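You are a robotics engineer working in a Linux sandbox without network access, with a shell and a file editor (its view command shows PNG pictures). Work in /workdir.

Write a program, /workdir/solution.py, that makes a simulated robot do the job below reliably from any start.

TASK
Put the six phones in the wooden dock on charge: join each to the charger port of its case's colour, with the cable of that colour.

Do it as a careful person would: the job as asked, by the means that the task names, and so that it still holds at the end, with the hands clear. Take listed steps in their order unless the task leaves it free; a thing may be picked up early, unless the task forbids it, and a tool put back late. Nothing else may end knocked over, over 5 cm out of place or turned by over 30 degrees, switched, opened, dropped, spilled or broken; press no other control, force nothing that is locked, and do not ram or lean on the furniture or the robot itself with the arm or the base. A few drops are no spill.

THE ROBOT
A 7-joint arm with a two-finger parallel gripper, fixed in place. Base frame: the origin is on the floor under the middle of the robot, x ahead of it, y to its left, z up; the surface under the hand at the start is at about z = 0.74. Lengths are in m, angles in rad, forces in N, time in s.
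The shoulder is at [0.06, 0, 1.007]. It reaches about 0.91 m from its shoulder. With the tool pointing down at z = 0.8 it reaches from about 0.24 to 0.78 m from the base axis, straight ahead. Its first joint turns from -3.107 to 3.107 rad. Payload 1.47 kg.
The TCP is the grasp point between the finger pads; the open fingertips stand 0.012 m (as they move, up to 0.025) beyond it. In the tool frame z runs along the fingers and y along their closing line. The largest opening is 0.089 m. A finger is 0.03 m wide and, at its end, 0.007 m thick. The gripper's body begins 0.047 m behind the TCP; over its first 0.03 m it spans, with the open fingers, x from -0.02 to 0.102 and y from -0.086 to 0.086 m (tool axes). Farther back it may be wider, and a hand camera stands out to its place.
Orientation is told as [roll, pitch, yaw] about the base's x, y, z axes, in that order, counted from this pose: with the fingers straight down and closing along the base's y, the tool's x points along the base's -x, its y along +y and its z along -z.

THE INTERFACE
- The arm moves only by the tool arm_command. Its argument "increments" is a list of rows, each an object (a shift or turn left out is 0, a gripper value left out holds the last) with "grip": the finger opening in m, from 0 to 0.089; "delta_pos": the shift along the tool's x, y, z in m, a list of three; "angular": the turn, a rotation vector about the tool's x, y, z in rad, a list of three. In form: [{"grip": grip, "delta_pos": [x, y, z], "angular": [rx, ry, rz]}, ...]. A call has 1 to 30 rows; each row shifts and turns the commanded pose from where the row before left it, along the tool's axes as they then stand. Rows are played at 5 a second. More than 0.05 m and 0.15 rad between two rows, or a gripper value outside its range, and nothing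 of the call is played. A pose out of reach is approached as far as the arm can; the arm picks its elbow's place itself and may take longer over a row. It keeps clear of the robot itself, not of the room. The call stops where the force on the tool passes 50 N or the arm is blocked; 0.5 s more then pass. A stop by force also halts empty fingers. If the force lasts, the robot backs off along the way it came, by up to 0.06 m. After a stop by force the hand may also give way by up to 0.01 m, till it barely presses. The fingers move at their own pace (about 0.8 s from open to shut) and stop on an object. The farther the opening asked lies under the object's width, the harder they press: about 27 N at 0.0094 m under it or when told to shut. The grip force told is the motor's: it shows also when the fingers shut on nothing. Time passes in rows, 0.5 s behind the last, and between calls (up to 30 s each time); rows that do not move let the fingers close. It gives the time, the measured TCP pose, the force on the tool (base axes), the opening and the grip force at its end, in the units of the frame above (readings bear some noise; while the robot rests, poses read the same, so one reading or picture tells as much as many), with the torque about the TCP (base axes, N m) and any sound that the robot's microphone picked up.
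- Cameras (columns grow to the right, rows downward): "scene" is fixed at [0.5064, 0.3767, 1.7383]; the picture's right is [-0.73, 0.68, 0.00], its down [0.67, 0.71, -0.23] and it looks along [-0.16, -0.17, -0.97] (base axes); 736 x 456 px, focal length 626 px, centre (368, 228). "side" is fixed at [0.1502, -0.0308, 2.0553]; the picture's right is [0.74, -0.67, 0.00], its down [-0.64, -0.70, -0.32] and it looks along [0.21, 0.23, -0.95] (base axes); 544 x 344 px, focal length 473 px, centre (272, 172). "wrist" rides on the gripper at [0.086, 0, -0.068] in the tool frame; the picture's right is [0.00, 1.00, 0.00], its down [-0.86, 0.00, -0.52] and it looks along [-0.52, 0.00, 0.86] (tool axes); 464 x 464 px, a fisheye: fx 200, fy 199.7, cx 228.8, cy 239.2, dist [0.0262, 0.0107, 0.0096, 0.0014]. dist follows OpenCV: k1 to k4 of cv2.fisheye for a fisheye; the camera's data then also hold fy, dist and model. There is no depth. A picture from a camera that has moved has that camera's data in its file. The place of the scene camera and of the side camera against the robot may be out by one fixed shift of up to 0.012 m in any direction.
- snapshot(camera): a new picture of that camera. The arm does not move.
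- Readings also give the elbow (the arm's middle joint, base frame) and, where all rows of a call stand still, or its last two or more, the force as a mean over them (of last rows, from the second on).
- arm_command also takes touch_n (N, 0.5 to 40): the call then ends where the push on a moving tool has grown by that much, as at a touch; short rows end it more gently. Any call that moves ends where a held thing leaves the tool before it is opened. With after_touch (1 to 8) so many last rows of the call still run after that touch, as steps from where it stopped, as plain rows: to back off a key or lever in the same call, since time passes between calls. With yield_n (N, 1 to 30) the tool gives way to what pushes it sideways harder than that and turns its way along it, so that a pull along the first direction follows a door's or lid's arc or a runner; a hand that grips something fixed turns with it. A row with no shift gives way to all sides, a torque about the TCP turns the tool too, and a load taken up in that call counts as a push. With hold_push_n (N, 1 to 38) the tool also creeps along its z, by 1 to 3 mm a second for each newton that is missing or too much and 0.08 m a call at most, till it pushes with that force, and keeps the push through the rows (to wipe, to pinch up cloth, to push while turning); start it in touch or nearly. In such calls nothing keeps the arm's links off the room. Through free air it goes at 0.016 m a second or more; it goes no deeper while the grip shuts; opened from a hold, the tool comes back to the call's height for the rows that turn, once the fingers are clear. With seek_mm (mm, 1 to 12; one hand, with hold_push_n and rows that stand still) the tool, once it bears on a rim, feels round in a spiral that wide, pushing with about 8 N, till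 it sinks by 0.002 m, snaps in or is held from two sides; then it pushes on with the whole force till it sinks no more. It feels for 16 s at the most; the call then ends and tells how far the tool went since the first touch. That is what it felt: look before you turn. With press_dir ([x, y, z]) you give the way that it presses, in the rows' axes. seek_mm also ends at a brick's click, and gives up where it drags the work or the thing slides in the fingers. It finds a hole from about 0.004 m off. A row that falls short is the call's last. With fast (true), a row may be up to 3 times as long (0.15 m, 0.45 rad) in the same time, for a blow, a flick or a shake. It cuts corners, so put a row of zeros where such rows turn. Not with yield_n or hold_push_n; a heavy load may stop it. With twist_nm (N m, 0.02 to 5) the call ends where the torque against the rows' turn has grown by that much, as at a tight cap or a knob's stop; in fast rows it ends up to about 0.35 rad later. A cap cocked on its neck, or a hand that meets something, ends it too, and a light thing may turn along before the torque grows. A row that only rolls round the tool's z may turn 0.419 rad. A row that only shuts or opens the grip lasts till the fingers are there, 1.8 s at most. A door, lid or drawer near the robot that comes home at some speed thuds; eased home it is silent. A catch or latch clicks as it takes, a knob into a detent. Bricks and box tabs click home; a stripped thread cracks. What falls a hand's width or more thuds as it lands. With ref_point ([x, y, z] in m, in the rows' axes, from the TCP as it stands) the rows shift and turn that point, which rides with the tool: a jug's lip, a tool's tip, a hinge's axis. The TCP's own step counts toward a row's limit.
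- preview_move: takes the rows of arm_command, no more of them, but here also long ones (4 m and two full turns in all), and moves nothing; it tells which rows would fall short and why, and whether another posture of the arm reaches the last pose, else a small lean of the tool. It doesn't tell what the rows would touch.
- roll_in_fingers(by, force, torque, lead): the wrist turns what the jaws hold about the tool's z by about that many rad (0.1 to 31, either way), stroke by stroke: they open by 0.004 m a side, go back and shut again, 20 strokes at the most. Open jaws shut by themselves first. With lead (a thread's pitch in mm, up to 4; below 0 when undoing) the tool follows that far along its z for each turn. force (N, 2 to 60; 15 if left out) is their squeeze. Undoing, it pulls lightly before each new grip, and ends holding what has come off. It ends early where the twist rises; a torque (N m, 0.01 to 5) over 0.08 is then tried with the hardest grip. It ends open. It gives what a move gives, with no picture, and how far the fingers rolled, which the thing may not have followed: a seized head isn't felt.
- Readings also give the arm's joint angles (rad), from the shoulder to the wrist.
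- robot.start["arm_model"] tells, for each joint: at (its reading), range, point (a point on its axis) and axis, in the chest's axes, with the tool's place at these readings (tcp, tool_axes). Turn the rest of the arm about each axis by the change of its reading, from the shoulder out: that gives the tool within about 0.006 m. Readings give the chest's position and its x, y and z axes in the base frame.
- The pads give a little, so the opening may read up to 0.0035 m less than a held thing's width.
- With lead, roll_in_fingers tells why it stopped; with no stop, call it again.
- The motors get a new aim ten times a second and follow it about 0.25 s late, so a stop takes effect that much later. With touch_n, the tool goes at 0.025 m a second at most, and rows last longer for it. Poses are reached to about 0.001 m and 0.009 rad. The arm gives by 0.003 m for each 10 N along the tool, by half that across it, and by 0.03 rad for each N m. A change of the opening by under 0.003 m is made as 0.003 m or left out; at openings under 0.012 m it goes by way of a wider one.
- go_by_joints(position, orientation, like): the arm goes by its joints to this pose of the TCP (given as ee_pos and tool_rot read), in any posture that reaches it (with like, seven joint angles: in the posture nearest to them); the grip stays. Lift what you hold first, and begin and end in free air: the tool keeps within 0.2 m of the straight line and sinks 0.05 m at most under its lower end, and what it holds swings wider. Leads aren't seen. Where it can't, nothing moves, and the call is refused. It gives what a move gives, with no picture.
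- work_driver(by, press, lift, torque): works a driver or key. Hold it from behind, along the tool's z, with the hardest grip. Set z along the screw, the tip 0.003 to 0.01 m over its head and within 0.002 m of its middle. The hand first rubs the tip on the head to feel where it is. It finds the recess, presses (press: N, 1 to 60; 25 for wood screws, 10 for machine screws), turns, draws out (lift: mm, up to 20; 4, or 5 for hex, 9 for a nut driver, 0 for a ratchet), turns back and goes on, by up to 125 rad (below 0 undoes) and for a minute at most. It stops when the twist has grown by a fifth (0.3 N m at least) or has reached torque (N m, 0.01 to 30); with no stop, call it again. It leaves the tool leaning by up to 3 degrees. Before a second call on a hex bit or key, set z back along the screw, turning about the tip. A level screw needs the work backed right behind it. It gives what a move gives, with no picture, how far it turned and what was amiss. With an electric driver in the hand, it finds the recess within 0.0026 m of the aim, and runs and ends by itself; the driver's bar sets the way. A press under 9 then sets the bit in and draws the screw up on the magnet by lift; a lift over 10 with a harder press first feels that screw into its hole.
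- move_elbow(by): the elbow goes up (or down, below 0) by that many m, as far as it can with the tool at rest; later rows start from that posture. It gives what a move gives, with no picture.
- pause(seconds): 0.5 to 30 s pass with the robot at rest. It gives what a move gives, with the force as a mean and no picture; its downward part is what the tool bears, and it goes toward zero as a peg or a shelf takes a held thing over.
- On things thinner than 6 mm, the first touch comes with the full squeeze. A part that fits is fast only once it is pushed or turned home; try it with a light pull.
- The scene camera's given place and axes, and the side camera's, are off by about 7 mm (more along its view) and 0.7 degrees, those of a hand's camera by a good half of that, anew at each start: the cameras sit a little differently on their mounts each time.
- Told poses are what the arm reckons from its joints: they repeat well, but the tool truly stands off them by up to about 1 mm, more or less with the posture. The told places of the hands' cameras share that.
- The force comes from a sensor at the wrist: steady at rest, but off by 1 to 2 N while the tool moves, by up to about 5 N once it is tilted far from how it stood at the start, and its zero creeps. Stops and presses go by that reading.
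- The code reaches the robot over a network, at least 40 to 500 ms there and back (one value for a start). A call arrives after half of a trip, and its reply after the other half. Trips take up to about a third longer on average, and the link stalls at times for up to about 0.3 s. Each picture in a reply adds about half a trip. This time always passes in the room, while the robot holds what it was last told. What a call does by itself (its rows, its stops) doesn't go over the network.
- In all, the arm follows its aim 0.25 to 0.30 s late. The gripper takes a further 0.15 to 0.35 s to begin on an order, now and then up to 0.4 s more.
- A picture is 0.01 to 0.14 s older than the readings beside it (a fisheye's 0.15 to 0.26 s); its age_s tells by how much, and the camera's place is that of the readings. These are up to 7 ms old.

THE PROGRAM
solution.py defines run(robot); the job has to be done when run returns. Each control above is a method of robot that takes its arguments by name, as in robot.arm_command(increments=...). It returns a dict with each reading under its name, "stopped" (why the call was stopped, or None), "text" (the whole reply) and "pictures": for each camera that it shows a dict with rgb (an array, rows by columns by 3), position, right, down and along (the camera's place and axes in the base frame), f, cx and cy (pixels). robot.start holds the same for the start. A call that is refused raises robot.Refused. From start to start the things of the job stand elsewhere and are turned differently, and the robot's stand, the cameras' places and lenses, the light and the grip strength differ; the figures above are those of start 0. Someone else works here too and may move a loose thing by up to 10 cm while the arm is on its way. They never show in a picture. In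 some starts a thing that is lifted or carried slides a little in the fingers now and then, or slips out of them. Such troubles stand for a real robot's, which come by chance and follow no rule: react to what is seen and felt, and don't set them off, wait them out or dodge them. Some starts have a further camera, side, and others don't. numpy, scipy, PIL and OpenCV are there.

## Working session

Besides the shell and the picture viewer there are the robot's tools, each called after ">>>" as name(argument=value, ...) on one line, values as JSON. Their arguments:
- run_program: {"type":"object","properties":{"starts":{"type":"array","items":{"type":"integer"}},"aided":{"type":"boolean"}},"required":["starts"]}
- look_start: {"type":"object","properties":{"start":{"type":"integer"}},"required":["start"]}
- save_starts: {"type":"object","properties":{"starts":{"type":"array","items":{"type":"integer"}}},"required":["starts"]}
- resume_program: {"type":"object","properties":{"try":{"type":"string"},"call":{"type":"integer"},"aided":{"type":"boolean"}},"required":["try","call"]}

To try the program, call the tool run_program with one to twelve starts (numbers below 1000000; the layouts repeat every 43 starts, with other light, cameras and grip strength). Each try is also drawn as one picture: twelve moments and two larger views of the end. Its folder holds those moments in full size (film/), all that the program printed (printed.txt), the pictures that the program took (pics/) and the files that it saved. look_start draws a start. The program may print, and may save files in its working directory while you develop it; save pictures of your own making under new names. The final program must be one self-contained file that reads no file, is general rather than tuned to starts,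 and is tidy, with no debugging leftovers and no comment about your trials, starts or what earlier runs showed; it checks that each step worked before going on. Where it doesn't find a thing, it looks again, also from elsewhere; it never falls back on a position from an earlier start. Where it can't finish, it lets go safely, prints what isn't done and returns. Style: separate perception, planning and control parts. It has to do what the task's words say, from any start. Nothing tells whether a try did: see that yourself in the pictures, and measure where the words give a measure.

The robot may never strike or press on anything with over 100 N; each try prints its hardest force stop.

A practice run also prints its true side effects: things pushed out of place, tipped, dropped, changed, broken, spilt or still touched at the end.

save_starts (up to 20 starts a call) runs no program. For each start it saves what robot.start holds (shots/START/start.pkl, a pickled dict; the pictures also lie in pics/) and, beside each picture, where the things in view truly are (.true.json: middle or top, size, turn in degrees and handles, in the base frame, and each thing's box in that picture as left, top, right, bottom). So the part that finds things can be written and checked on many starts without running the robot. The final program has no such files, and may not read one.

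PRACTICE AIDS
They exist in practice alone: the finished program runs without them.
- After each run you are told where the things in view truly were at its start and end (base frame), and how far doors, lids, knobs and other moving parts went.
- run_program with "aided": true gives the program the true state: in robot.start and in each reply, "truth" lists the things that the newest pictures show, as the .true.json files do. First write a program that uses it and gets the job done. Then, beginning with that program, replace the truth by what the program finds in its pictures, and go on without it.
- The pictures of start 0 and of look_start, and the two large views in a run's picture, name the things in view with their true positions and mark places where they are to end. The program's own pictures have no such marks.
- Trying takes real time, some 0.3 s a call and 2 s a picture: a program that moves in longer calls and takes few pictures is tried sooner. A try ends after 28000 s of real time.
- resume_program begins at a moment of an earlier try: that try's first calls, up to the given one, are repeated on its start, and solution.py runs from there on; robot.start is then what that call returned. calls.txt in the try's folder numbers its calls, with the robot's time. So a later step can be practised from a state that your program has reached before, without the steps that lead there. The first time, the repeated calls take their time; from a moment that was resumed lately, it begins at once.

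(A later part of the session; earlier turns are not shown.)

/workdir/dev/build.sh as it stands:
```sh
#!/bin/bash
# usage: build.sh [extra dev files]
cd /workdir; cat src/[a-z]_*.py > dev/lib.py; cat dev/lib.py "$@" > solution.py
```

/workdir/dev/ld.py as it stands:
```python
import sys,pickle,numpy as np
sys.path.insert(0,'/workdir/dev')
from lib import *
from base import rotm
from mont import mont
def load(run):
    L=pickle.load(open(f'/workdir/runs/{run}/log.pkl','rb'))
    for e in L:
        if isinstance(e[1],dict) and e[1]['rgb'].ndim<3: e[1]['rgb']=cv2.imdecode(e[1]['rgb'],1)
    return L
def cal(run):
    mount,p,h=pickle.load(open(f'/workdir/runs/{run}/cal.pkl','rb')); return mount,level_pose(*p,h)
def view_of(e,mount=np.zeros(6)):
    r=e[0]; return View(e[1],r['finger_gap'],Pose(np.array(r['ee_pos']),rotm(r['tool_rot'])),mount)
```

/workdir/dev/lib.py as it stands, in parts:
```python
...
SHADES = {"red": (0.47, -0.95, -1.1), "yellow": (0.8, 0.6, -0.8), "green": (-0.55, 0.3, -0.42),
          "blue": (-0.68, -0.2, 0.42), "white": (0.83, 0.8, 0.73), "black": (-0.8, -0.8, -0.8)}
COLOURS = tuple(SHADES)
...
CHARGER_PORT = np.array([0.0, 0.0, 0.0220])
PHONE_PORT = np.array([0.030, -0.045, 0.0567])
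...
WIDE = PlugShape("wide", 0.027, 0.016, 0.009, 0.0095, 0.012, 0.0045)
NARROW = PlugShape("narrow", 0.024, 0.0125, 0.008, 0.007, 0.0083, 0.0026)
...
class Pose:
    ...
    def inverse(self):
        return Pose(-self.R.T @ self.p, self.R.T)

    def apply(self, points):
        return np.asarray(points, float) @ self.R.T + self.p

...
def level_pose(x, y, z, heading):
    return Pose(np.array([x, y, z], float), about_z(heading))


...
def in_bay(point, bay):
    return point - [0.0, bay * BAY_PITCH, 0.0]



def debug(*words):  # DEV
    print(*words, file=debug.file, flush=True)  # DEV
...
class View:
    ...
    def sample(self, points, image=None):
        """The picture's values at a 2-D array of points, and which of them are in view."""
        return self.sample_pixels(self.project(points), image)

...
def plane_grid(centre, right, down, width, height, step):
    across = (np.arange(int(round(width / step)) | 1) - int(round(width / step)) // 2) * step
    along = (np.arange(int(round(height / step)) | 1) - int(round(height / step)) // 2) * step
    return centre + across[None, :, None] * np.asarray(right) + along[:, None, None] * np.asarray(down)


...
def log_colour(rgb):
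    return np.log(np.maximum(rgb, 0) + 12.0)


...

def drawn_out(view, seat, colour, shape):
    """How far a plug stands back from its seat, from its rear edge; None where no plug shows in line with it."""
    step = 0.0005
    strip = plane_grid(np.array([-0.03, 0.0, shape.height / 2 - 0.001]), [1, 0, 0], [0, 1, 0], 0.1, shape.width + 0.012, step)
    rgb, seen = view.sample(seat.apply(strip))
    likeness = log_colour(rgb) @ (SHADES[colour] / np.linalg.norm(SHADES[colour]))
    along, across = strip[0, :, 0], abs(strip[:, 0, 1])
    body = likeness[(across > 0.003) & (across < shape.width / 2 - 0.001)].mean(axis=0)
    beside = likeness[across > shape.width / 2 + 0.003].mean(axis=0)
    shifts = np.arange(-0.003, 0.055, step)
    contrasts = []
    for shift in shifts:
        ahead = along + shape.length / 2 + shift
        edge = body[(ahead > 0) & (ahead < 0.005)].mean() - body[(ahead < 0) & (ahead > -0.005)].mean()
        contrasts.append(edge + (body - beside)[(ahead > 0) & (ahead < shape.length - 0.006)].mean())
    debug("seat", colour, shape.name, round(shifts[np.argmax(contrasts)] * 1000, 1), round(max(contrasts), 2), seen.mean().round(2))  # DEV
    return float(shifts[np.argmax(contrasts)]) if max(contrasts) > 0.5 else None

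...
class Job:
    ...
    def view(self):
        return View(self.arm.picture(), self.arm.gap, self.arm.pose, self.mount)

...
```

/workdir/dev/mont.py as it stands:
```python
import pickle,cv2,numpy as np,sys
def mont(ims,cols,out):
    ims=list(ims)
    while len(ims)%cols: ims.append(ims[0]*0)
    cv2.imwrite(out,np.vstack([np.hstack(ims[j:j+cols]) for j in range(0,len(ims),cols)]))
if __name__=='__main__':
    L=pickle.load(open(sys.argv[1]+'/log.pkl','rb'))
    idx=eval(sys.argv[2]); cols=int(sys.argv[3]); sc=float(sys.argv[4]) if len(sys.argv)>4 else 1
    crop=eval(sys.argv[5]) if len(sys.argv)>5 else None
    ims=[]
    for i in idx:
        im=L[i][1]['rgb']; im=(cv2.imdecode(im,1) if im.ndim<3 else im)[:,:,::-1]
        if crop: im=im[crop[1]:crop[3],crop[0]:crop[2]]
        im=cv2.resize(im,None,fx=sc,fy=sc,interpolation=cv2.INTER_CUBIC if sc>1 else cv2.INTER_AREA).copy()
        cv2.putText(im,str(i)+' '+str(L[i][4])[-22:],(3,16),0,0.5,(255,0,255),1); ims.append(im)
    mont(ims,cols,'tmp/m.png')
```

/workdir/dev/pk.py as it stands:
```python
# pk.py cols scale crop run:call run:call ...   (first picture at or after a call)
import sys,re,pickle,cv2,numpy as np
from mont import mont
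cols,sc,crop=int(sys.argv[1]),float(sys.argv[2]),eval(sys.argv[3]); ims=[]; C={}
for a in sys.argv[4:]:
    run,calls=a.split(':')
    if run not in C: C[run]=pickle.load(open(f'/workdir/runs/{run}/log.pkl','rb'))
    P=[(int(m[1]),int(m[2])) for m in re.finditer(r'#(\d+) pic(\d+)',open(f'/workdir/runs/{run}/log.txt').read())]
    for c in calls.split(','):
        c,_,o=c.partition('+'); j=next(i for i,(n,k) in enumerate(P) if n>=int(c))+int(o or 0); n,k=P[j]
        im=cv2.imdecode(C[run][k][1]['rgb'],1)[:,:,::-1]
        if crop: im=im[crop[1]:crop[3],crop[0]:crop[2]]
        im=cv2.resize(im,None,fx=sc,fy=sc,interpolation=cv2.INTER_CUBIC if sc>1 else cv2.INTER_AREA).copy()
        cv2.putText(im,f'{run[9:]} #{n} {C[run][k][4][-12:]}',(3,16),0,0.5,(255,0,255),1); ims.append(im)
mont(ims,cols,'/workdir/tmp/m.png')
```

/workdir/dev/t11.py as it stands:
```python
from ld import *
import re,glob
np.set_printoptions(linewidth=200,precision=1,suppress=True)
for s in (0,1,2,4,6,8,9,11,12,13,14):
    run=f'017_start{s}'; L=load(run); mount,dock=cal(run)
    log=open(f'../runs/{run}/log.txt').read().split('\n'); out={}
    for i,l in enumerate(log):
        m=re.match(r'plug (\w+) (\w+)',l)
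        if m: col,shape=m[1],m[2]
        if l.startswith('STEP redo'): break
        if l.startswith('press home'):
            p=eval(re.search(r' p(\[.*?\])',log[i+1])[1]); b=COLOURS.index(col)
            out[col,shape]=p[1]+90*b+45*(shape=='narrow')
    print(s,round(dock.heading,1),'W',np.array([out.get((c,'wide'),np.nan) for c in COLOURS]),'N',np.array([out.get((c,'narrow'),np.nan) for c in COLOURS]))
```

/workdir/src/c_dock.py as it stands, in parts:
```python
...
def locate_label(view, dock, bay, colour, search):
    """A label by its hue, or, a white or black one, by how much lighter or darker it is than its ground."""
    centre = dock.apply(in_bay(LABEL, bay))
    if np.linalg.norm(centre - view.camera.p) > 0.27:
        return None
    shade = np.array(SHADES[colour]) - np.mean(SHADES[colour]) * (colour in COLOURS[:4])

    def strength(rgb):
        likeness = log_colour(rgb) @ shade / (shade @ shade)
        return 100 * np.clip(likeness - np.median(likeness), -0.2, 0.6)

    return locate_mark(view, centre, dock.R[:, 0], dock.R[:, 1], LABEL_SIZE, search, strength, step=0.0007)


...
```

View /workdir/tmp/m.png

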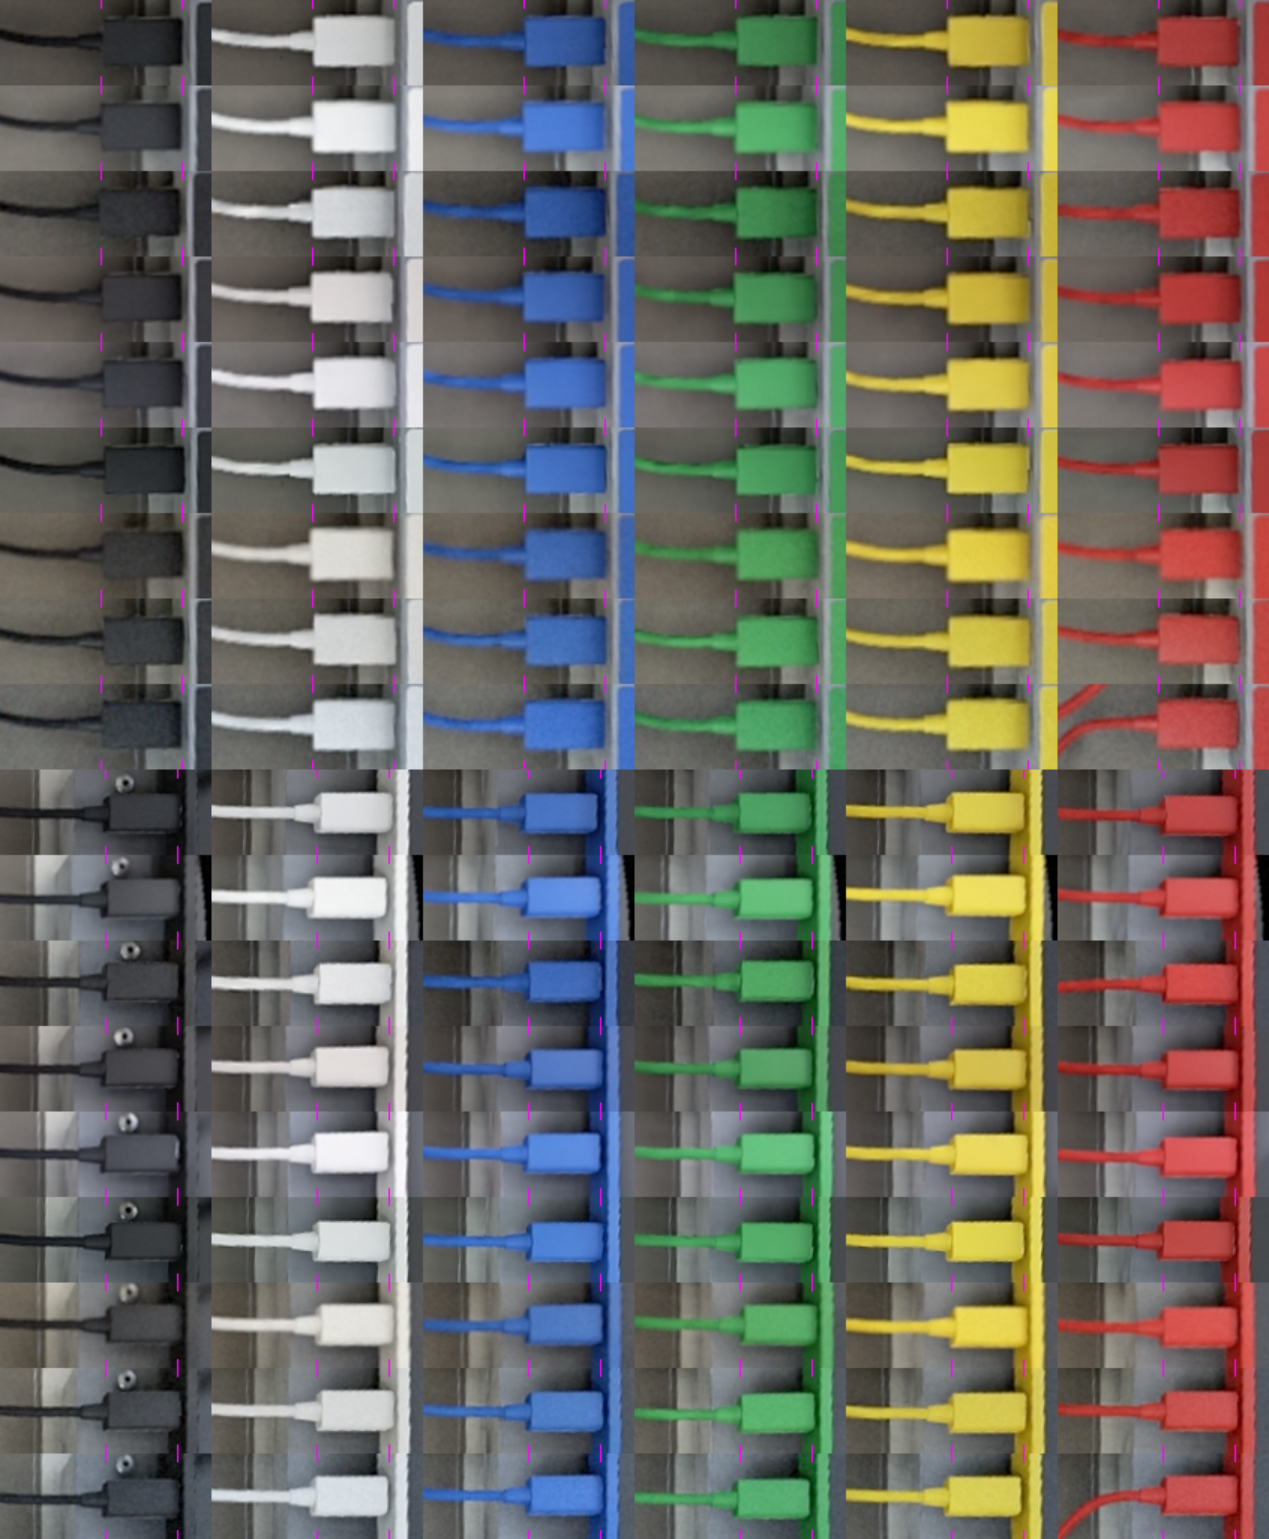

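```bash
cd /workdir; python - <<'EOF'
p='src/d_cables.py'; s=open(p).read()
old=s[s.index('def drawn_out'):]
new='''def colour_axis(colour):
    """The direction in log colour that tells a colour from grey: its hue, or lightness for white and black."""
    shade = np.array(SHADES[colour]) - np.mean(SHADES[colour]) * (colour in COLOURS[:4])
    return shade / (shade @ shade)


def drawn_out(view, seat, colour, shape):
    """How far a plug stands back from its seat, from its rear and side edges; None where it is not in its port."""
    step = 0.0005
    strip = plane_grid(np.array([-0.02, 0.0, shape.height / 2 - 0.001]), [1, 0, 0], [0, 1, 0], 0.08, 0.028, step)
    rgb, seen = view.sample(seat.apply(strip))
    likeness = log_colour(rgb) @ colour_axis(colour)
    along, across = strip[0, :, 0] + shape.length / 2, strip[:, 0, 1]

    def band(low, high):
        return [likeness[(side * across > low) & (side * across < high)].mean(axis=0) for side in (1, -1)]

    def stretch(profile, low, high):
        return np.median(profile[(along > low) & (along < high)])

    half = shape.width / 2
    inner, outer = band(0.0035, half - 0.001), band(half + 0.0015, half + 0.004)
    shifts = np.arange(-0.003, 0.026 if shape is NARROW else 0.011, step)
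    rear = [min(stretch(body, -shift, 0.004 - shift) - stretch(body, -0.004 - shift, -shift) for body in inner)
            for shift in shifts]
    sides = [min(stretch(body - beside, 0.002 - shift, 0.014 - shift) for body, beside in zip(inner, outer))
             for shift in shifts]
    edges = np.minimum(rear, sides)
    sharpness = -np.gradient(cv2.GaussianBlur(np.mean(inner, axis=0)[:, None], (0, 0), 1.5)[:, 0])
    best = np.argmax(np.where(edges > 0.6 * edges.max(), -np.interp(-shifts, along, sharpness), -np.inf))
    debug("seat", colour, shape.name, round(shifts[best] * 1000, 1), round(edges.max(), 2), seen.mean().round(2))  # DEV
    return float(shifts[best]) if edges.max() > 0.2 else None
'''
s=s.replace(old,new); open(p,'w').write(s)
p='src/c_dock.py'; s=open(p).read()
s=s.replace('''    shade = np.array(SHADES[colour]) - np.mean(SHADES[colour]) * (colour in COLOURS[:4])

    def strength(rgb):
        likeness = log_colour(rgb) @ shade / (shade @ shade)
''','''
    def strength(rgb):
        likeness = log_colour(rgb) @ colour_axis(colour)
''')
open(p,'w').write(s)
p='src/d_cables.py'; s=open(p).read()
f=s[s.index('def colour_axis'):s.index('def drawn_out')]
s=s.replace(f,''); open(p,'w').write(s)
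p='src/b_view.py'; s=open(p).read()
s=s.rstrip('\n')+'\n\n\n'+f.rstrip('\n')+'\n\n'; open(p,'w').write(s)
EOF
bash dev/build.sh dev/wrap.py; cd dev; cat > t15.py <<'EOF'
from ld import *
import lib,io,re
np.set_printoptions(linewidth=200,precision=2,suppress=True)
def rate(v,seat,c,shape):
    lib.debug.file=f=io.StringIO(); drawn_out(v,seat,c,shape); w=f.getvalue().split(); return float(w[3]),float(w[4]),float(w[5])
P={};N={}
for s in (0,2,4,6,8,9,11,13,14):
    run=f'017_start{s}'; L=load(run); mount,dock=cal(run)
    idx=[i for i,e in enumerate(L) if e[4].endswith('check_seats')][:6]
    sv=[i for i,e in enumerate(L) if e[4].endswith('survey')][:4]
    for shape,port in ((WIDE,CHARGER_PORT),(NARROW,PHONE_PORT)):
        for i,b in zip(idx,range(5,-1,-1)):
            seat=dock@level_pose(*in_bay(port,b)-[shape.length/2,0,0],0)
            P.setdefault((COLOURS[b],shape.name),[]).append(rate(view_of(L[i],mount),seat,COLOURS[b],shape))
            for j in sv+[k for k,e in enumerate(L) if 'calibrate' in e[4]][3:5]:
                v=view_of(L[j],mount)
                if abs((dock.inverse().apply(v.camera.p)-in_bay(port,b))[1])<0.09:
                    N.setdefault((COLOURS[b],shape.name),[]).append(rate(v,seat,COLOURS[b],shape))
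for k in P:
    p=np.array(P[k]); n=np.array(N[k]); print(k,'shift',p[:,0],'score min',p[:,1].min(),'neg',np.sort(n[:,1])[-3:])
EOF
python t15.py; python sm.py 017_start2 017_start4 017_start14 017_start0
```

```text
('black', 'wide') shift [ 7.5  5.   9.  10.   5.   1.  10.   3.5  5.5] score min 0.12 neg [0.02 0.02 0.02]
('white', 'wide') shift [0.  0.  0.5 0.5 0.  0.  1.  0.  0. ] score min 1.6 neg [-0.03 -0.02 -0.01]
('blue', 'wide') shift [0.5 1.  1.  1.5 0.5 0.5 0.5 0.  0.5] score min 0.86 neg [-0.   -0.    0.01]
('green', 'wide') shift [0.5 1.  1.  1.5 1.  0.5 0.5 0.5 0.5] score min 0.75 neg [0.   0.   0.01]
('yellow', 'wide') shift [1.  1.5 1.5 1.5 1.  1.  1.  1.  1. ] score min 0.5 neg [-0. -0.  0.]
('red', 'wide') shift [1.  0.5 0.5 0.5 0.  0.5 0.  1.  1. ] score min 0.52 neg [-0. -0. -0.]
('black', 'narrow') shift [17.5  4.   2.  18.   2.   0.   0.5  1.   1.5] score min 0.19 neg [0.   0.01 0.02]
('white', 'narrow') shift [1.  3.  1.  2.  1.5 1.5 0.5 0.  2. ] score min 1.01 neg [0.01 0.01 0.01]
('blue', 'narrow') shift [3.  2.5 1.5 1.  2.  0.5 1.  1.  1. ] score min 0.79 neg [0.01 0.01 0.01]
('green', 'narrow') shift [2.  2.  1.  1.5 1.  1.5 0.  0.5 2.5] score min 0.59 neg [ 0.   -0.    0.01]
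('yellow', 'narrow') shift [1.5 1.5 0.5 0.5 0.5 1.5 0.5 1.  2.5] score min 0.59 neg [0.   0.   0.01]
('red', 'narrow') shift [1.  1.  0.5 0.5 1.  2.  1.  1.  1. ] score min 0.53 neg [0. 0. 0.]
== 017_start2
#31 park black w: | w[-135,-74,6] h38 p-2 r3 0.98
#64 park green w: | w[-149,23,5] h23 p2 r3 0.98
#97 park white w: | w[-47,-248,6] h11 p2 r-9 0.98
#130 join blue w: | w[-121,-484,5] h5 p2 r2 0.98 H8/7.0 | n[-31,-321,4] h-4 p3 r-0 0.98 H8/5.2
#200 join black w: | w[-186,-78,6] h-13 p2 r-14 0.98 H9/7.0 | n[-30,-497,4] h-3 p3 r-17 0.97 H8/5.5
#275 join red w: | w[-87,-172,5] h-42 p-1 r4 0.97 H11/7.1 | n[-31,-49,5] h-5 p3 r-3 0.98 H8/5.7
#347 join green w: | w[-176,32,6] h-6 p-0 r5 0.98 H8/7.6 | n[-32,-233,5] h-6 p4 r-2 0.98 H8/5.5
#418 join yellow w: | w[-44,-362,5] h-5 p3 r-0 0.97 H8/6.9 | n[-33,-142,5] h-7 p5 r-3 0.94 H8/5.2
#491 join white w: | w[-176,-248,7] h-6 p-0 r11 0.98 H10/8.5 | n[-32,-411,5] h-5 p3 r-8 0.97 H8/4.5 seat(black w 47.5 1.07) seat(black n 4.0 2.13) seat(blue n 4.0 1.33) seat(green w 4.0 0.39) seat(green n 4.0 1.03) S22/0.7 !shove stopped 0.8 S25/1.1 !shove stopped 1.4 I28/1.8 !shove inside 1.4 I27/1.2 !shove inside 1.2 I25/1.3 !shove inside 2.0
== 017_start4
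#31 park red w: | w[-75,-183,5] h26 p-1 r6 0.97
#64 join white w: | w[-119,-259,6] h14 p2 r11 0.98 H8/7.8 | n[-26,-408,6] h1 p3 r7 0.97 H8/5.7
#134 join blue w: | w[-52,-471,5] h-17 p0 r7 0.98 H10/8.4 | n[-31,-320,4] h-5 p3 r0 0.98 H8/5.9
#205 join black w: | w[-90,-62,7] h21 p3 r21 0.97 H8/6.6 | n[-30,-498,4] h-2 p0 r-12 0.96 H8/4.7
#279 join green w: | w[-108,24,7] h-28 p-3 r10 0.96 H10/7.1 | n[-26,-229,5] h-1 p5 r-2 0.97 H8/5.5
#353 join red w: | w[-176,-178,6] h-5 p-1 r8 0.97 H8/8.0 | n[-29,-50,5] h-3 p4 r-3 0.98 H8/5.7
#425 join yellow w: | w[-178,-354,5] h-9 p-1 r-2 0.97 H8/6.9 | n[-32,-141,5] h-4 p5 r-2 0.94 H8/6.2 seat(black w 49.0 1.29) seat(green w 51.0 0.38) seat(green n 4.0 0.7) I24/1.3 !shove inside 0.4 S24/0.9 !shove stopped 1.2 I26/1.3 !shove inside 1.9
== 017_start14
#31 join black w: | w[-151,-105,5] h-16 p-1 r-1 0.97 H12/7.3 | n[-29,-500,4] h-5 p1 r-1 0.97 S12/0.5 S12/0.2 S16/0.4 S16/0.4 S12/0.3 S11/0.1 S12/0.3 H10/6.3
#165 join red w: | w[-60,-225,4] h25 p-0 r2 0.98 H8/7.0 | n[-25,-34,4] h17 p3 r1 0.97 H9/6.3
#238 join yellow w: | w[-60,-378,4] h2 p1 r0 0.96 H10/8.1 | n[-33,-142,4] h-4 p4 r-1 0.95 H8/3.9
#309 park blue w: | w[-123,-395,5] h-22 p-0 r7 0.97
#342 join white w: | w[-149,-248,6] h-3 p1 r-14 0.98 H12/9.0 | n[-30,-410,5] h-3 p3 r-9 0.97 H8/4.7
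#416 join blue w: | w[-176,-399,5] h-6 p-0 r5 0.97 H11/7.9 | n[-29,-320,4] h-3 p2 r-0 0.97 H9/6.6
#488 join green w: | w[-64,67,4] h17 p-0 r-4 0.96 H9/8.3 | n[-31,-231,4] h-1 p5 r-0 0.97 H8/4.8 seat(black w 46.0 1.06) seat(black n 4.0 1.59) seat(green w 44.5 0.37) seat(green n 4.5 0.85) seat(red w 36.0 0.98) S21/1.0 !shove stopped 0.7 S22/1.1 !shove stopped 1.8 S25/1.0 !shove stopped 0.8 I27/2.5 !shove inside 1.3 SLIP(#680 press) F0/0.0 !shove free -16.3
#695 join red w: !no plug
#710 join red w: !no plug
#725 join red w: !no plug
#740 join red w: !no plug
#755 join red w: !no plug seat(black w 43.0 1.15) seat(green w 40.5 0.38) seat(green n 4.0 0.81) S20/0.6 !shove stopped 0.9 I26/1.3 !shove inside 1.1 S24/1.2 !shove stopped 1.1
== 017_start0
#31 park black w: | w[-110,-75,6] h-28 p4 r5 0.98
#64 join red w: | w[-83,-195,5] h-28 p-0 r-7 0.98 H8/7.5 | n[-32,-50,5] h-5 p4 r-3 0.98 H9/5.6
#136 join yellow w: | w[-64,-319,5] h25 p1 r1 0.95 H10/7.1 | n[-31,-143,6] h-4 p7 r-2 0.95 H8/5.2
#209 join green w: | w[-65,53,5] h26 p0 r5 0.98 H9/8.0 | n[-33,-233,4] h-8 p3 r-0 0.97 H8/5.7
#281 join white w: | w[-135,-276,5] h-3 p1 r-6 0.98 H9/8.8 | n[-30,-411,4] h-4 p1 r-2 0.97 S12/0.3 H8/5.9
#365 join blue w: | w[-94,-452,4] h8 p1 r0 0.98 H7/6.9 | n[-31,-321,4] h-4 p3 r-0 0.98 H8/4.9
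#437 join black w: | w[-176,-70,6] h-7 p-2 r3 0.98 H9/8.6 | n[-30,-500,4] h-2 p2 r-0 0.97 S15/0.5 S11/0.3 S15/0.3 S13/0.3 S15/0.3 S15/0.4 S15/0.4 H10/6.1 seat(black n 3.0 1.72) seat(black w 46.5 1.18) seat(blue n 4.0 1.13) seat(green n 4.5 0.88) seat(green w 44.5 0.36) seat(red n 4.0 1.31) seat(red w 49.0 0.67) S23/1.1 !shove stopped 0.9 I24/2.0 !shove inside 2.1 I11/8.7 !shove inside 10.9 S24/1.0 !shove stopped 1.7 I27/1.4 !shove inside 2.4 I23/1.3 !shove inside 1.0
#750 redo green w: <pop> H11/8.2 !no plug
#795 redo green w: <pop> H20/8.5 !no plug
#842 redo green w: <pop> H11/8.2 !no plug
#888 redo green w: <pop> H9/6.9 !no plug
#932 redo green w: <pop> H11/8.3 !no plug seat(black w 43.5 1.05) seat(green w 26.0 0.46) seat(red n 3.5 1.16) seat(red w 45.0 0.71) S19/0.8 !shove stopped 0.7 S25/0.8 !shove stopped 1.8 S25/1.0 !shove stopped 2.3 S22/0.8 !shove stopped 1.4
```

```bash
cd /workdir; python - <<'EOF'
p='src/d_cables.py'; s=open(p).read()
old=s[s.index('def drawn_out'):]
new='''def drawn_out(view, seat, colour, shape):
    """How far a plug stands back from its seat, from its rear and side edges; None where it is not in its port."""
    step, half = 0.0005, shape.width / 2
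    strip = plane_grid(np.array([-0.02, 0.0, shape.height / 2 - 0.001]), [1, 0, 0], [0, 1, 0], 0.08, 0.03, step)
    likeness = log_colour(view.sample(seat.apply(strip))[0]) @ colour_axis(colour)
    along, across = strip[0, :, 0] + shape.length / 2, strip[:, 0, 1]
    bodies, besides = (np.array([likeness[(side * across > low) & (side * across < high)].mean(axis=0) for side in (1, -1)])
                       for low, high in ((0.003, half - 0.001), (half + 0.0025, half + 0.006)))
    shifts = np.arange(-0.003, 0.026 if shape is NARROW else 0.011, step)

    def stretch(profiles, low, high):
        return np.array([profiles[:, (along + shift > low) & (along + shift < high)].mean(axis=1) for shift in shifts])

    rear = (stretch(bodies, 0.0, 0.004) - stretch(bodies, -0.004, 0.0)).min(axis=1)
    sides = stretch(bodies - besides, 0.001, 0.008).mean(axis=1)
    best = np.argmax(rear + 0.3 * sides)
    debug("seat", colour, shape.name, round(shifts[best] * 1000, 1), round(min(rear[best], sides[best]), 2), 1)  # DEV
    return float(shifts[best]) if min(rear[best], sides[best]) > 0.12 else None
'''
s=s.replace(old,new); open(p,'w').write(s)
EOF
bash dev/build.sh dev/wrap.py; cd dev; python t15.py
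```

```text
('black', 'wide') shift [4.5 2.  4.5 4.5 1.  0.  1.  2.5 5.5] score min 0.16 neg [0.05 0.05 0.05]
('white', 'wide') shift [0. 0. 0. 1. 0. 0. 1. 0. 0.] score min 1.35 neg [0.02 0.02 0.04]
('blue', 'wide') shift [1.  1.  1.  1.5 1.  1.  0.  0.  1. ] score min 0.7 neg [0.   0.   0.03]
('green', 'wide') shift [1. 1. 1. 2. 1. 1. 0. 1. 0.] score min 0.57 neg [0.   0.01 0.01]
('yellow', 'wide') shift [1.  1.5 1.  1.5 1.  1.  1.  1.  1.5] score min 0.38 neg [-0.    0.01  0.01]
('red', 'wide') shift [1. 0. 0. 0. 0. 0. 0. 1. 1.] score min 0.43 neg [0.   0.   0.01]
('black', 'narrow') shift [2.  2.5 2.  3.  2.  0.5 0.5 2.  2. ] score min 0.64 neg [0.03 0.03 0.07]
('white', 'narrow') shift [ 0.  2.  1.  1.  1.  0. -1. -1.  1.] score min 0.82 neg [0.02 0.03 0.11]
('blue', 'narrow') shift [3.  2.5 2.  2.  2.  1.5 2.  2.  1. ] score min 0.68 neg [ 0. -0. -0.]
('green', 'narrow') shift [2.5 2.5 2.  2.  2.  2.  0.  2.  3. ] score min 0.54 neg [0.01 0.01 0.01]
('yellow', 'narrow') shift [2.  2.  1.5 2.  1.  2.  1.  2.  2.5] score min 0.54 neg [0.01 0.01 0.01]
('red', 'narrow') shift [2. 2. 1. 1. 2. 2. 2. 1. 1.] score min 0.47 neg [0.01 0.01 0.01]
```

```bash
cd /workdir/dev; cat > t16.py <<'EOF'
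from ld import *
np.set_printoptions(linewidth=250,precision=2,suppress=True)
run='017_start0'; L=load(run); mount,dock=cal(run)
i=[i for i,e in enumerate(L) if e[4].endswith('check_seats')][0]
shape=WIDE; seat=dock@level_pose(*in_bay(CHARGER_PORT,5)-[shape.length/2,0,0],0)
strip=plane_grid(np.array([-0.02,0,shape.height/2-0.001]),[1,0,0],[0,1,0],0.05,0.03,0.002)
rgb=view_of(L[i],mount).sample(seat.apply(strip))[0]
print(rgb.mean(axis=2).round().astype(int)); print((rgb[...,2]-rgb[...,0]).round().astype(int))
EOF
python t16.py
```

```text
[[47 45 45 44 44 44 45 43 41 41 40 39 38 37 35 32 30 26 23 20 14 24  8 46 40]
 [45 42 44 43 42 43 43 42 41 41 39 38 37 36 36 33 28 21 18 14 10 18  5 32 26]
 [40 40 41 38 37 38 40 40 40 40 40 38 38 35 31 28 24 17 13 10  7 15  4 25 19]
 [37 37 36 36 36 37 37 39 39 37 38 37 34 32 28 26 23 31 19 11 21 19 30 34 34]
 [38 36 34 33 34 35 34 37 36 35 34 34 33 28 25 24 20 20 21 22 21 19 19 20 20]
 [24 30 35 35 35 36 36 36 35 34 32 31 31 27 26 25 20 23 21 20 21 19 20 20 19]
 [ 4  4  2  9  7 15 18 19 15 14 22 19  3  4  5  4 22 20 21 21 21 21 22 22 19]
 [38 22  9  5  6  8  8  9  8  8  9 10 16 17 18 18 22 21 21 23 22 21 22 23 22]
 [46 46 45 45 40 43 41 36 32 32 30 28 18 13 11 14 24 24 22 22 22 22 23 25 21]
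 [47 47 47 46 45 44 44 39 38 38 35 32 30 28 24 23 23 23 22 22 25 23 23 22 20]
 [49 52 51 49 48 48 47 43 43 40 39 37 34 31 28 27 22 22 23 24 23 22 22 20 21]
 [51 54 53 52 50 51 49 48 46 45 43 41 39 38 32 30 21 23 23 17 17 28 20 43 39]
 [50 53 51 50 50 52 51 47 47 47 44 43 40 37 35 31 29 24 24 21 21 43 14 65 55]
 [53 52 50 51 52 50 50 50 49 48 45 44 41 39 37 34 31 27 27 25 24 39 16 66 57]
 [54 53 51 52 51 51 50 51 48 49 47 46 40 39 37 36 33 29 30 29 25 37 19 68 62]]
[[ -9  -9 -10  -9  -8 -10 -11  -9 -10 -10  -9  -9  -8  -9  -8  -9  -7  -7  -6  -7  -7  -4  -5  -7  -5]
 [ -8  -8  -7  -9  -9  -9 -10  -9  -9  -8  -9  -9  -8  -8  -8  -6  -6  -7  -6  -5  -5  -4  -3  -5  -6]
 [ -8  -8  -8  -8  -7  -8  -8  -8  -9  -9  -8  -9  -8  -9  -7  -6  -7  -6  -5  -3  -3  -2  -2  -4  -5]
 [ -7  -7  -6  -7  -8  -6  -8  -9  -7  -9  -8 -10  -8  -8  -6  -5  -2  -1   2   1  -1  -1  -1  -3  -4]
 [ -7  -6  -6  -7  -7  -8  -7  -8  -7  -7  -7  -7  -8  -6  -5  -5   2   4   3   3   2   3   3   3   3]
 [ -4  -4  -4  -6  -6  -6  -7  -7  -9  -7  -7  -6  -6  -5  -4  -2   3   3   2   4   2   2   3   3   3]
 [  2  -1  -1  -2  -1  -2  -2  -3  -4  -2  -2  -1  -1   1   1   1   3   3   4   4   3   3   4   3   4]
 [ -4  -4  -2   0   0   2   3   2   2   2   2   1   3   2   2   2   3   2   3   3   2   4   2   3   3]
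 [ -8  -8  -8  -7  -5  -6  -5  -6  -3  -5  -5  -4  -3  -1   0   0   2   4   3   4   4   3   5   2   3]
 [ -7  -8  -9  -8  -8  -8  -9  -7  -7  -7  -7  -6  -6  -5  -5  -3   2   4   3   4   4   2   4   3   2]
 [ -8  -9  -9  -9  -8 -11  -9  -8  -9  -8  -8  -7  -6  -7  -6  -4   1   4   4   3   3   3   4   3   3]
 [ -8  -8 -10 -10  -8  -9  -9  -9  -8  -8  -8  -9  -8  -6  -4  -5  -2  -2  -3  -3  -1  -1   1  -1   0]
 [ -8  -8 -10 -10  -7 -10  -9  -9 -10  -8  -9  -9  -7  -8  -6  -5  -6  -5  -5  -6  -6  -3  -3  -4  -4]
 [ -9  -8 -10 -10  -9 -10 -10  -9  -9  -9  -9  -8  -8  -7  -6  -7  -7  -6  -6  -6  -5  -3  -4  -4  -5]
 [ -7  -8  -8  -9  -9  -9 -10 -10  -9  -8  -8  -8  -8  -8  -7  -6  -7  -7  -6  -4  -5  -4  -4  -5  -4]]
```

```bash
cd /workdir; python - <<'EOF'
p='src/d_cables.py'; s=open(p).read()
s=s.replace('''    likeness = log_colour(view.sample(seat.apply(strip))[0]) @ colour_axis(colour)
''','''    bluer_than_the_shaded_mat = np.array([-2.0, 0.0, 2.0]) * (colour == "black" and shape is WIDE)
    likeness = log_colour(view.sample(seat.apply(strip))[0]) @ (colour_axis(colour) + bluer_than_the_shaded_mat)
''').replace("min(rear[best], sides[best]) > 0.12","min(rear[best], sides[best]) > 0.2")
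open(p,'w').write(s)
EOF
bash dev/build.sh dev/wrap.py; cd dev; python t15.py | grep black; python sm.py 017_start6 017_start8 017_start9 017_start11 017_start13 017_start1 017_start12 | sed -E 's/ seat\(.*//' 
```

```text
('black', 'wide') shift [-0.5  1.5  2.   2.   0.  -0.5  0.   0.   1. ] score min 0.35 neg [0.02 0.04 0.04]
('black', 'narrow') shift [2.  2.5 2.  3.  2.  0.5 0.5 2.  2. ] score min 0.64 neg [0.03 0.03 0.07]
== 017_start6
#31 join red w: | w[-68,-175,4] h8 p1 r-0 0.98 H8/7.5 | n[-25,-50,5] h-2 p4 r-2 0.98 H10/5.5
#102 join yellow w: | w[-97,-364,5] h19 p2 r1 0.97 H10/7.1 | n[-30,-140,5] h-1 p8 r-1 0.94 H9/5.7
#172 join white w: | w[-71,-270,6] h5 p2 r6 0.98 H9/7.4 | n[-31,-408,6] h-3 p3 r9 0.98 H8/5.7
#242 join blue w: | w[-59,-462,4] h-28 p0 r-2 0.97 H10/7.8 | n[-30,-319,4] h-2 p3 r0 0.98 H8/5.9
#312 join black w: | w[-163,-77,5] h18 p2 r7 0.98 H10/8.1 | n[-30,-498,5] h-3 p2 r15 0.97 H13/7.1
#387 join green w: | w[-153,24,4] h-20 p0 r1 0.97 H8/7.2 | n[-32,-230,4] h-5 p4 r-1 0.98 H8/6.1
== 017_start8
#31 join black w: | w[-54,-103,5] h-1 p1 r13 0.98 H9/7.8 | n[-29,-499,4] h-2 p0 r21 0.96 S13/0.1 S11/1.1 S14/0.3 S14/0.5 S13/0.2 S12/0.1 S15/0.2 H8/4.5
#167 join red w: | w[-96,-195,5] h-27 p1 r5 0.98 H12/7.8 | n[-25,-50,5] h-2 p3 r-2 0.98 H8/5.4
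#240 join green w: | w[-147,26,6] h-38 p2 r9 0.97 H8/7.2 | n[-31,-231,4] h-4 p3 r-0 0.98 H8/5.7
#311 join yellow w: | w[-152,-383,5] h-5 p1 r4 0.98 H8/7.2 | n[-31,-141,5] h-5 p6 r-2 0.95 H8/4.9
#381 join white w: | w[-100,-286,6] h-10 p-0 r11 0.98 H8/7.1 | n[-30,-410,6] h-5 p2 r-7 0.98 S12/0.2 H8/5.3
#462 join blue w: | w[-26,-543,5] h23 p1 r7 0.98 H8/7.4 | n[-31,-322,4] h-5 p4 r0 0.98 H8/5.0
== 017_start9
#31 join black w: | w[-122,-64,5] h26 p3 r2 0.98 H8/6.1 | n[-43,-492,4] h-9 p0 r-22 0.96 H9/6.2
#106 join green w: | w[-77,56,4] h-32 p-0 r11 0.96 H9/7.4 | n[-31,-231,3] h-5 p3 r-0 0.97 H8/5.2
#176 join red w: | w[-115,-115,5] h-3 p1 r2 0.96 H12/7.9 | n[-30,-50,4] h-5 p3 r-3 0.97 S12/0.5 H9/5.6
#258 join yellow w: | w[-62,-388,5] h-7 p2 r1 0.95 H8/7.6 | n[-32,-142,5] h-4 p4 r-2 0.94 H8/4.9
#328 join white w: | w[-137,-278,6] h3 p1 r-13 0.98 H8/8.2 | n[-31,-410,5] h-4 p2 r-11 0.97 H8/5.1
#400 join blue w: | w[-16,-546,4] h-31 p0 r-10 0.97 H8/7.6 | n[-32,-321,4] h-5 p2 r0 0.97 H7/5.4
== 017_start11
#31 park white w: | w[-101,-283,6] h-43 p-0 r7 0.98
#64 join blue w: | w[-64,-482,6] h-27 p-1 r10 0.98 H10/7.5 | n[-27,-319,5] h-3 p3 r-2 0.98 H8/5.2
#134 join black w: | w[-57,-71,6] h12 p2 r17 0.96 H8/7.6 | n[-27,-497,5] h-2 p2 r15 0.95 H8/4.7
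#207 join red w: | w[-99,-175,6] h42 p2 r4 0.96 H10/7.5 | n[-25,-49,5] h-0 p4 r-3 0.97 H8/5.5
#276 join green w: | w[-175,2,5] h-19 p1 r4 0.97 H9/7.2 | n[-31,-229,5] h-3 p4 r-2 0.98 H9/5.7
#348 join yellow w: | w[-70,-367,5] h21 p2 r3 0.96 H9/7.3 | n[-30,-139,6] h-4 p8 r-2 0.93 H8/5.9
#419 join white w: | w[-175,-307,7] h-6 p-2 r3 0.98 H8/7.6 | n[-30,-403,6] h1 p3 r-5 0.98 H10/6.4
== 017_start13
#31 park blue w: | w[-124,-504,5] h31 p0 r8 0.98
#64 join black w: | w[-115,-71,6] h5 p3 r13 0.97 H9/6.9 | n[-27,-499,4] h-4 p3 r6 0.96 H9/5.3
#135 park green w: | w[-117,23,6] h8 p1 r9 0.97 T(take)
#168 join red w: | w[-103,-157,5] h-7 p0 r5 0.97 H12/7.6 | n[-31,-49,5] h-4 p4 r-3 0.97 H8/5.6
#241 join yellow w: | w[-80,-368,5] h-29 p-2 r-1 0.97 H9/8.5 | n[-32,-141,5] h-6 p6 r-2 0.93 H8/6.0
#311 join white w: | w[-44,-260,6] h-22 p2 r-12 0.98 H8/8.4 | n[-32,-410,6] h-4 p2 r-10 0.97 H9/6.5
#384 join blue w: | w[-175,-468,5] h-6 p-0 r7 0.98 H11/7.9 | n[-30,-319,5] h-4 p4 r-0 0.98 H8/5.0
#455 join green w: | w[-176,23,6] h-6 p-1 r9 0.97 H11/7.5 | n[-31,-230,4] h-6 p3 r-2 0.97 H8/5.3
== 017_start1
#31 join green w: | w[-77,11,5] h33 p1 r3 0.97 S14/0.3 S13/0.8 I24/6.7 F-0/0.0 !shove free 13.9
#115 park yellow w: | w[-154,-360,5] h18 p1 r2 0.97
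#148 join white w: | w[-151,-263,6] h24 p2 r5 0.99 H10/8.4 | n[-31,-410,5] h-4 p3 r-7 0.98 H8/4.6
#220 join blue w: | w[-56,-448,5] h-4 p1 r-6 0.98 H12/7.6 | n[-31,-320,4] h-4 p3 r-1 0.98 H8/4.7
#291 join black w: | w[-178,-86,5] h25 p3 r1 0.98 H9/7.1 | n[-32,-496,4] h-3 p1 r-14 0.97 H8/5.9
#364 park yellow w: | w[-151,41,6] h-7 p2 r-3 0.97
#399 join green w: | w[-26,-183,6] h-6 p3 r-6 0.97 !take failed 0.0184
#424 park green n: | n[-65,-222,5] h-47 p-4 r2 0.97
#457 join red w: | w[-56,-144,5] h-10 p1 r-0 0.97 H8/7.3 | n[-26,-48,4] h-5 p3 r-1 0.97 H8/5.3
#528 join green w: | w[-110,-204,5] h40 p3 r2 0.96 H10/6.9 | n[-48,-212,6] h-17 p-7 r8 0.98 !take failed 0.0143
#588 join green n: | n[-48,-213,6] h-18 p-8 r7 0.98 !take failed 0.0143
#613 join yellow w: | w[-176,-38,6] h-8 p-3 r-3 0.96 H8/7.2 | n[-34,-124,7] h-2 p-7 r2 0.93 H9/6.0
#684 redo green w: <pop> H10/7.8 | n[-51,-214,5] h-12 p-4 r11 0.98 !take failed 0.0149
#739 join green n: | n[-51,-214,5] h-12 p-2 r10 0.98 !take failed 0.0149
#764 redo green w: <pop> H10/8.1 | n[-51,-214,5] h-13 p-4 r10 0.98 !take failed 0.0149
#820 join green n: | n[-50,-214,6] h-14 p-4 r12 0.98 !take failed 0.0149
#846 redo green w: <pop> H10/7.5 | n[-51,-214,5] h-13 p-3 r8 0.98 !take failed 0.0149
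#901 join green n: | n[-51,-216,6] h-15 p-4 r9 0.98 !take failed 0.0149
== 017_start12
#31 join yellow w: | w[-125,-399,5] h0 p1 r1 0.98 H9/7.2 | n[-31,-140,6] h-6 p8 r-2 0.94 H7/5.0
#101 park black w: | w[-169,-84,5] h7 p2 r3 0.95
#134 join black w: | w[-176,-109,5] h-6 p0 r8 0.95 H12/8.3 | n[-28,-496,5] h-1 p0 r15 0.88 !take failed 0.0208
#190 join black n: | n[-28,-496,5] h-2 p2 r19 0.86 H8/5.3
#228 join red w: | w[-96,-180,5] h1 p1 r2 0.98 H10/8.4 | n[-31,-50,6] h-4 p6 r-3 0.98 H8/5.6
#299 join green w: | w[-66,38,5] h23 p-1 r3 0.98 H10/8.4 | n[-32,-232,5] h-0 p6 r-0 0.98 H8/5.4
#370 join white w: | w[-80,-288,6] h19 p-1 r3 0.97 H11/7.8 | n[-30,-411,6] h-5 p2 r3 0.97 S14/0.6 H8/4.5
#450 join blue w: | w[-75,-528,5] h-0 p1 r13 0.91 !take failed 0.026
#475 join blue w: | w[-74,-528,5] h-0 p1 r14 0.95 !take failed 0.026
#499 park blue n: | n[-73,-571,4] h0 p1 r19 0.95 T(lay_down)
#532 join blue w: | w[-192,-497,5] h150 p-1 r5 0.74 T(take) !take failed 0.026
#556 join blue w: | w[-192,-492,5] h-22 p2 r-8 0.86 T(take) !take failed 0.0256
#580 park blue n: | n[-183,-514,4] h3 p2 r3 0.9 T(take) !take failed 0.022
#604 join blue w: | w[-192,-492,5] h-21 p2 r-7 0.86 T(take) !take failed 0.0256
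#628 park blue n: | n[-183,-514,5] h3 p2 r4 0.9 T(take) !take failed 0.0212
#653 join blue w: | w[-192,-492,6] h-21 p3 r-8 0.85 T(take) !take failed 0.0256
#679 park blue n: | n[-183,-514,4] h3 p1 r4 0.9 T(take) !take failed 0.022
#705 park blue n: | n[-183,-514,4] h4 p2 r2 0.91 T(take) !take failed 0.0216
```

```bash
cd /workdir/dev; python t11.py; grep -n -A45 '^plug black narrow' ../runs/017_start14/log.txt | cut -c1-150 | tail -32
```

```text
0 0.8 W [0.7 0.4 0.5 0.6 0.2 0.6] N [0.6 0.5 0.  0.5 0.4 0.9]
1 -0.0 W [-0.6  0.  -0.8 -0.4 -0.8  0. ] N [-0.6  0.   nan  0.1 -0.7 -1.3]
2 0.8 W [-0.1 -0.1 -0.5 -0.5 -0.3 -0.4] N [-0.2 -1.2 -0.3  0.1 -0.5  0.3]
4 0.8 W [-0.3 -0.5 -0.3 -0.8 -0.7 -0.7] N [-0.3 -0.5 -1.4 -1.  -0.5 -0.7]
6 0.8 W [0.6 0.7 0.7 0.4 0.2 0.4] N [ 0.3  0.4 -0.1  0.5 -0.7 -0.6]
8 0.8 W [0.5 0.7 0.6 0.8 0.1 0.4] N [ 1.2  0.3  0.1  0.4 -0.4  0.4]
9 -0.0 W [-0.3 -0.9 -0.5 -0.6 -0.7 -0.8] N [-0.3 -0.2 -0.2  0.  -0.2 -0.6]
11 0.8 W [-0.5 -0.3 -0.9 -0.2 -0.7 -0.9] N [-0.7 -0.4 -0.7 -0.8 -0.6 -0.7]
12 0.8 W [0.3 0.9 0.4 nan 0.5 0.4] N [ 0.6 -0.6  0.8  nan  0.5  0.3]
13 -0.0 W [-0.3 -0.5 -0.2 -0.6 -0.6 -0.5] N [-0.6 -0.6 -0.7 -0.4 -0.8 -0.7]
14 0.0 W [0.4 0.7 0.5 0.8 0.4 0.5] N [-0.2  0.4  1.3  0.1  0.   0.4]
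99-#81 join/plug_in/insert n1 t144.3 p[-19.1, -495.5, 79.1] F[-0.0, -0.3, -0.2] g0.0124 j-0.435 
100-#82 join/plug_in/insert/settle n7 t146.5 p[0.9, -495.3, 78.5] F[-0.1, -0.3, -0.1] g0.0124 j-0.421 
101-#83 pic21 join/plug_in/insert
102-#84 join/plug_in/insert/press n4 t148.6 p[3.4, -495.3, 78.9] F[-0.0, -0.2, -0.2] g0.0124 j-0.419 
103-#85 join/plug_in/insert/press n4 t150.2 p[5.5, -495.3, 78.7] F[-1.0, -0.4, 0.0] g0.0124 j-0.419 
104-#86 join/plug_in/insert/press n4 t151.8 p[6.6, -495.6, 78.8] F[-4.5, 0.5, 1.2] g0.0124 j-0.417 
105-#87 join/plug_in/insert/press n4 t153.5 p[6.8, -495.7, 78.9] F[-9.5, 2.6, 3.3] g0.0124 j-0.417 
106-#88 join/plug_in/insert/press n4 t155.1 p[7.1, -495.5, 79.0] F[-11.7, 2.5, 3.8] g0.0124 j-0.419 
107-press stopped 11.6 0.5
108-#89 join/plug_in/insert/press n3 t156.6 p[7.2, -495.5, 79.2] F[-1.0, -0.1, 0.4] g0.0124 j-0.449 
109-#90 join/plug_in/insert n2 t157.8 p[2.0, -495.6, 79.2] F[-0.0, -0.2, -0.1] g0.0124 j-0.45 
110-#91 join/plug_in/insert/settle n3 t159.4 p[0.6, -494.8, 80.7] F[0.1, -0.3, -0.1] g0.0124 j-0.45 
111-#92 join/plug_in/insert/press n4 t161.0 p[3.3, -495.1, 80.7] F[0.1, -0.2, -0.2] g0.0124 j-0.449 
112-#93 join/plug_in/insert/press n4 t162.7 p[5.7, -495.0, 80.6] F[-0.0, -0.3, -0.4] g0.0124 j-0.447 
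113-#94 join/plug_in/insert/press n4 t164.3 p[7.1, -495.4, 79.0] F[-2.9, -0.1, -1.2] g0.0124 j-0.447 
114-#95 join/plug_in/insert/press n4 t165.9 p[7.1, -495.8, 78.9] F[-7.7, 2.1, 1.2] g0.0124 j-0.445 
115-#96 join/plug_in/insert/press n4 t167.6 p[7.3, -495.7, 79.0] F[-11.8, 2.5, 2.4] g0.0124 j-0.447 
116-press stopped 11.9 0.2
117-#97 join/plug_in/insert/press n3 t169.1 p[7.3, -495.7, 79.0] F[-0.7, 0.0, 0.0] g0.0124 j-0.445 
118-#98 join/plug_in/insert n2 t170.3 p[2.3, -496.2, 78.9] F[0.1, -0.2, 0.0] g0.0124 j-0.447 
119-#99 join/plug_in/insert/settle n3 t171.8 p[1.1, -495.0, 82.1] F[0.3, -0.1, -0.2] g0.0124 j-0.447 
120-#100 join/plug_in/insert/press n4 t173.4 p[2.8, -495.7, 82.2] F[-0.0, -0.2, -0.2] g0.0124 j-0.445 
121-#101 join/plug_in/insert/press n4 t175.0 p[5.5, -495.4, 82.1] F[-0.1, -0.1, -0.3] g0.0124 j-0.443 
122-#102 join/plug_in/insert/press n4 t176.7 p[6.3, -495.8, 82.0] F[-3.1, 0.0, 0.3] g0.0124 j-0.443 
123-#103 join/plug_in/insert/press n4 t178.3 p[6.4, -496.2, 81.7] F[-7.1, 1.0, 1.3] g0.0124 j-0.443 
124-#104 join/plug_in/insert/press n4 t180.0 p[6.5, -496.4, 81.4] F[-10.6, 1.8, 2.3] g0.0124 j-0.443 
125-#105 join/plug_in/insert/press n4 t181.6 p[6.7, -496.9, 81.2] F[-16.1, 3.5, 2.7] g0.0124 j-0.442 
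126-press stopped 16.4 0.4
127-#106 join/plug_in/insert/press n4 t183.2 p[5.8, -497.6, 81.1] F[-0.1, -0.1, -0.2] g0.0124 j-0.442 
128-#107 join/plug_in/insert n2 t184.5 p[0.7, -497.5, 80.8] F[0.1, -0.2, -0.1] g0.0124 j-0.443 
129-#108 join/plug_in/insert/settle n4 t186.1 p[0.9, -495.3, 77.1] F[-0.0, -0.3, 0.0] g0.0124 j-0.442 
130-#109 join/plug_in/insert/press n4 t187.8 p[3.0, -494.9, 76.9] F[-0.2, -0.1, -0.1] g0.0124 j-0.44 
```

```bash
cd /workdir/dev; grep -l 'left the tool' ../runs/*/log.txt; grep -c 'left the tool' ../runs/01[2-6]*/log.txt | grep -v ':0'; python pk.py 3 1.1 None 017_start1:739+0,739+1,739+2,31+3,101+0,101+1; grep -n 'pic' ../runs/017_start1/log.txt | sed -n 12,26p
```

```text
../runs/009_start1/log.txt
../runs/013_start7/log.txt
../runs/017_start14/log.txt
../runs/013_start7/log.txt:1
34:#27 pic11 survey
36:#29 pic12 survey
38:#31 pic13 survey
42:#33 pic14 join/inspect
44:#35 pic15 join/inspect
51:#39 pic16 join/take
67:#54 pic17 join/plug_in/insert
127:#109 pic18 survey
129:#111 pic19 survey
131:#113 pic20 survey
133:#115 pic21 survey
138:#117 pic22 park/inspect
140:#119 pic23 park/inspect
147:#123 pic24 park/take
167:#142 pic25 survey
```

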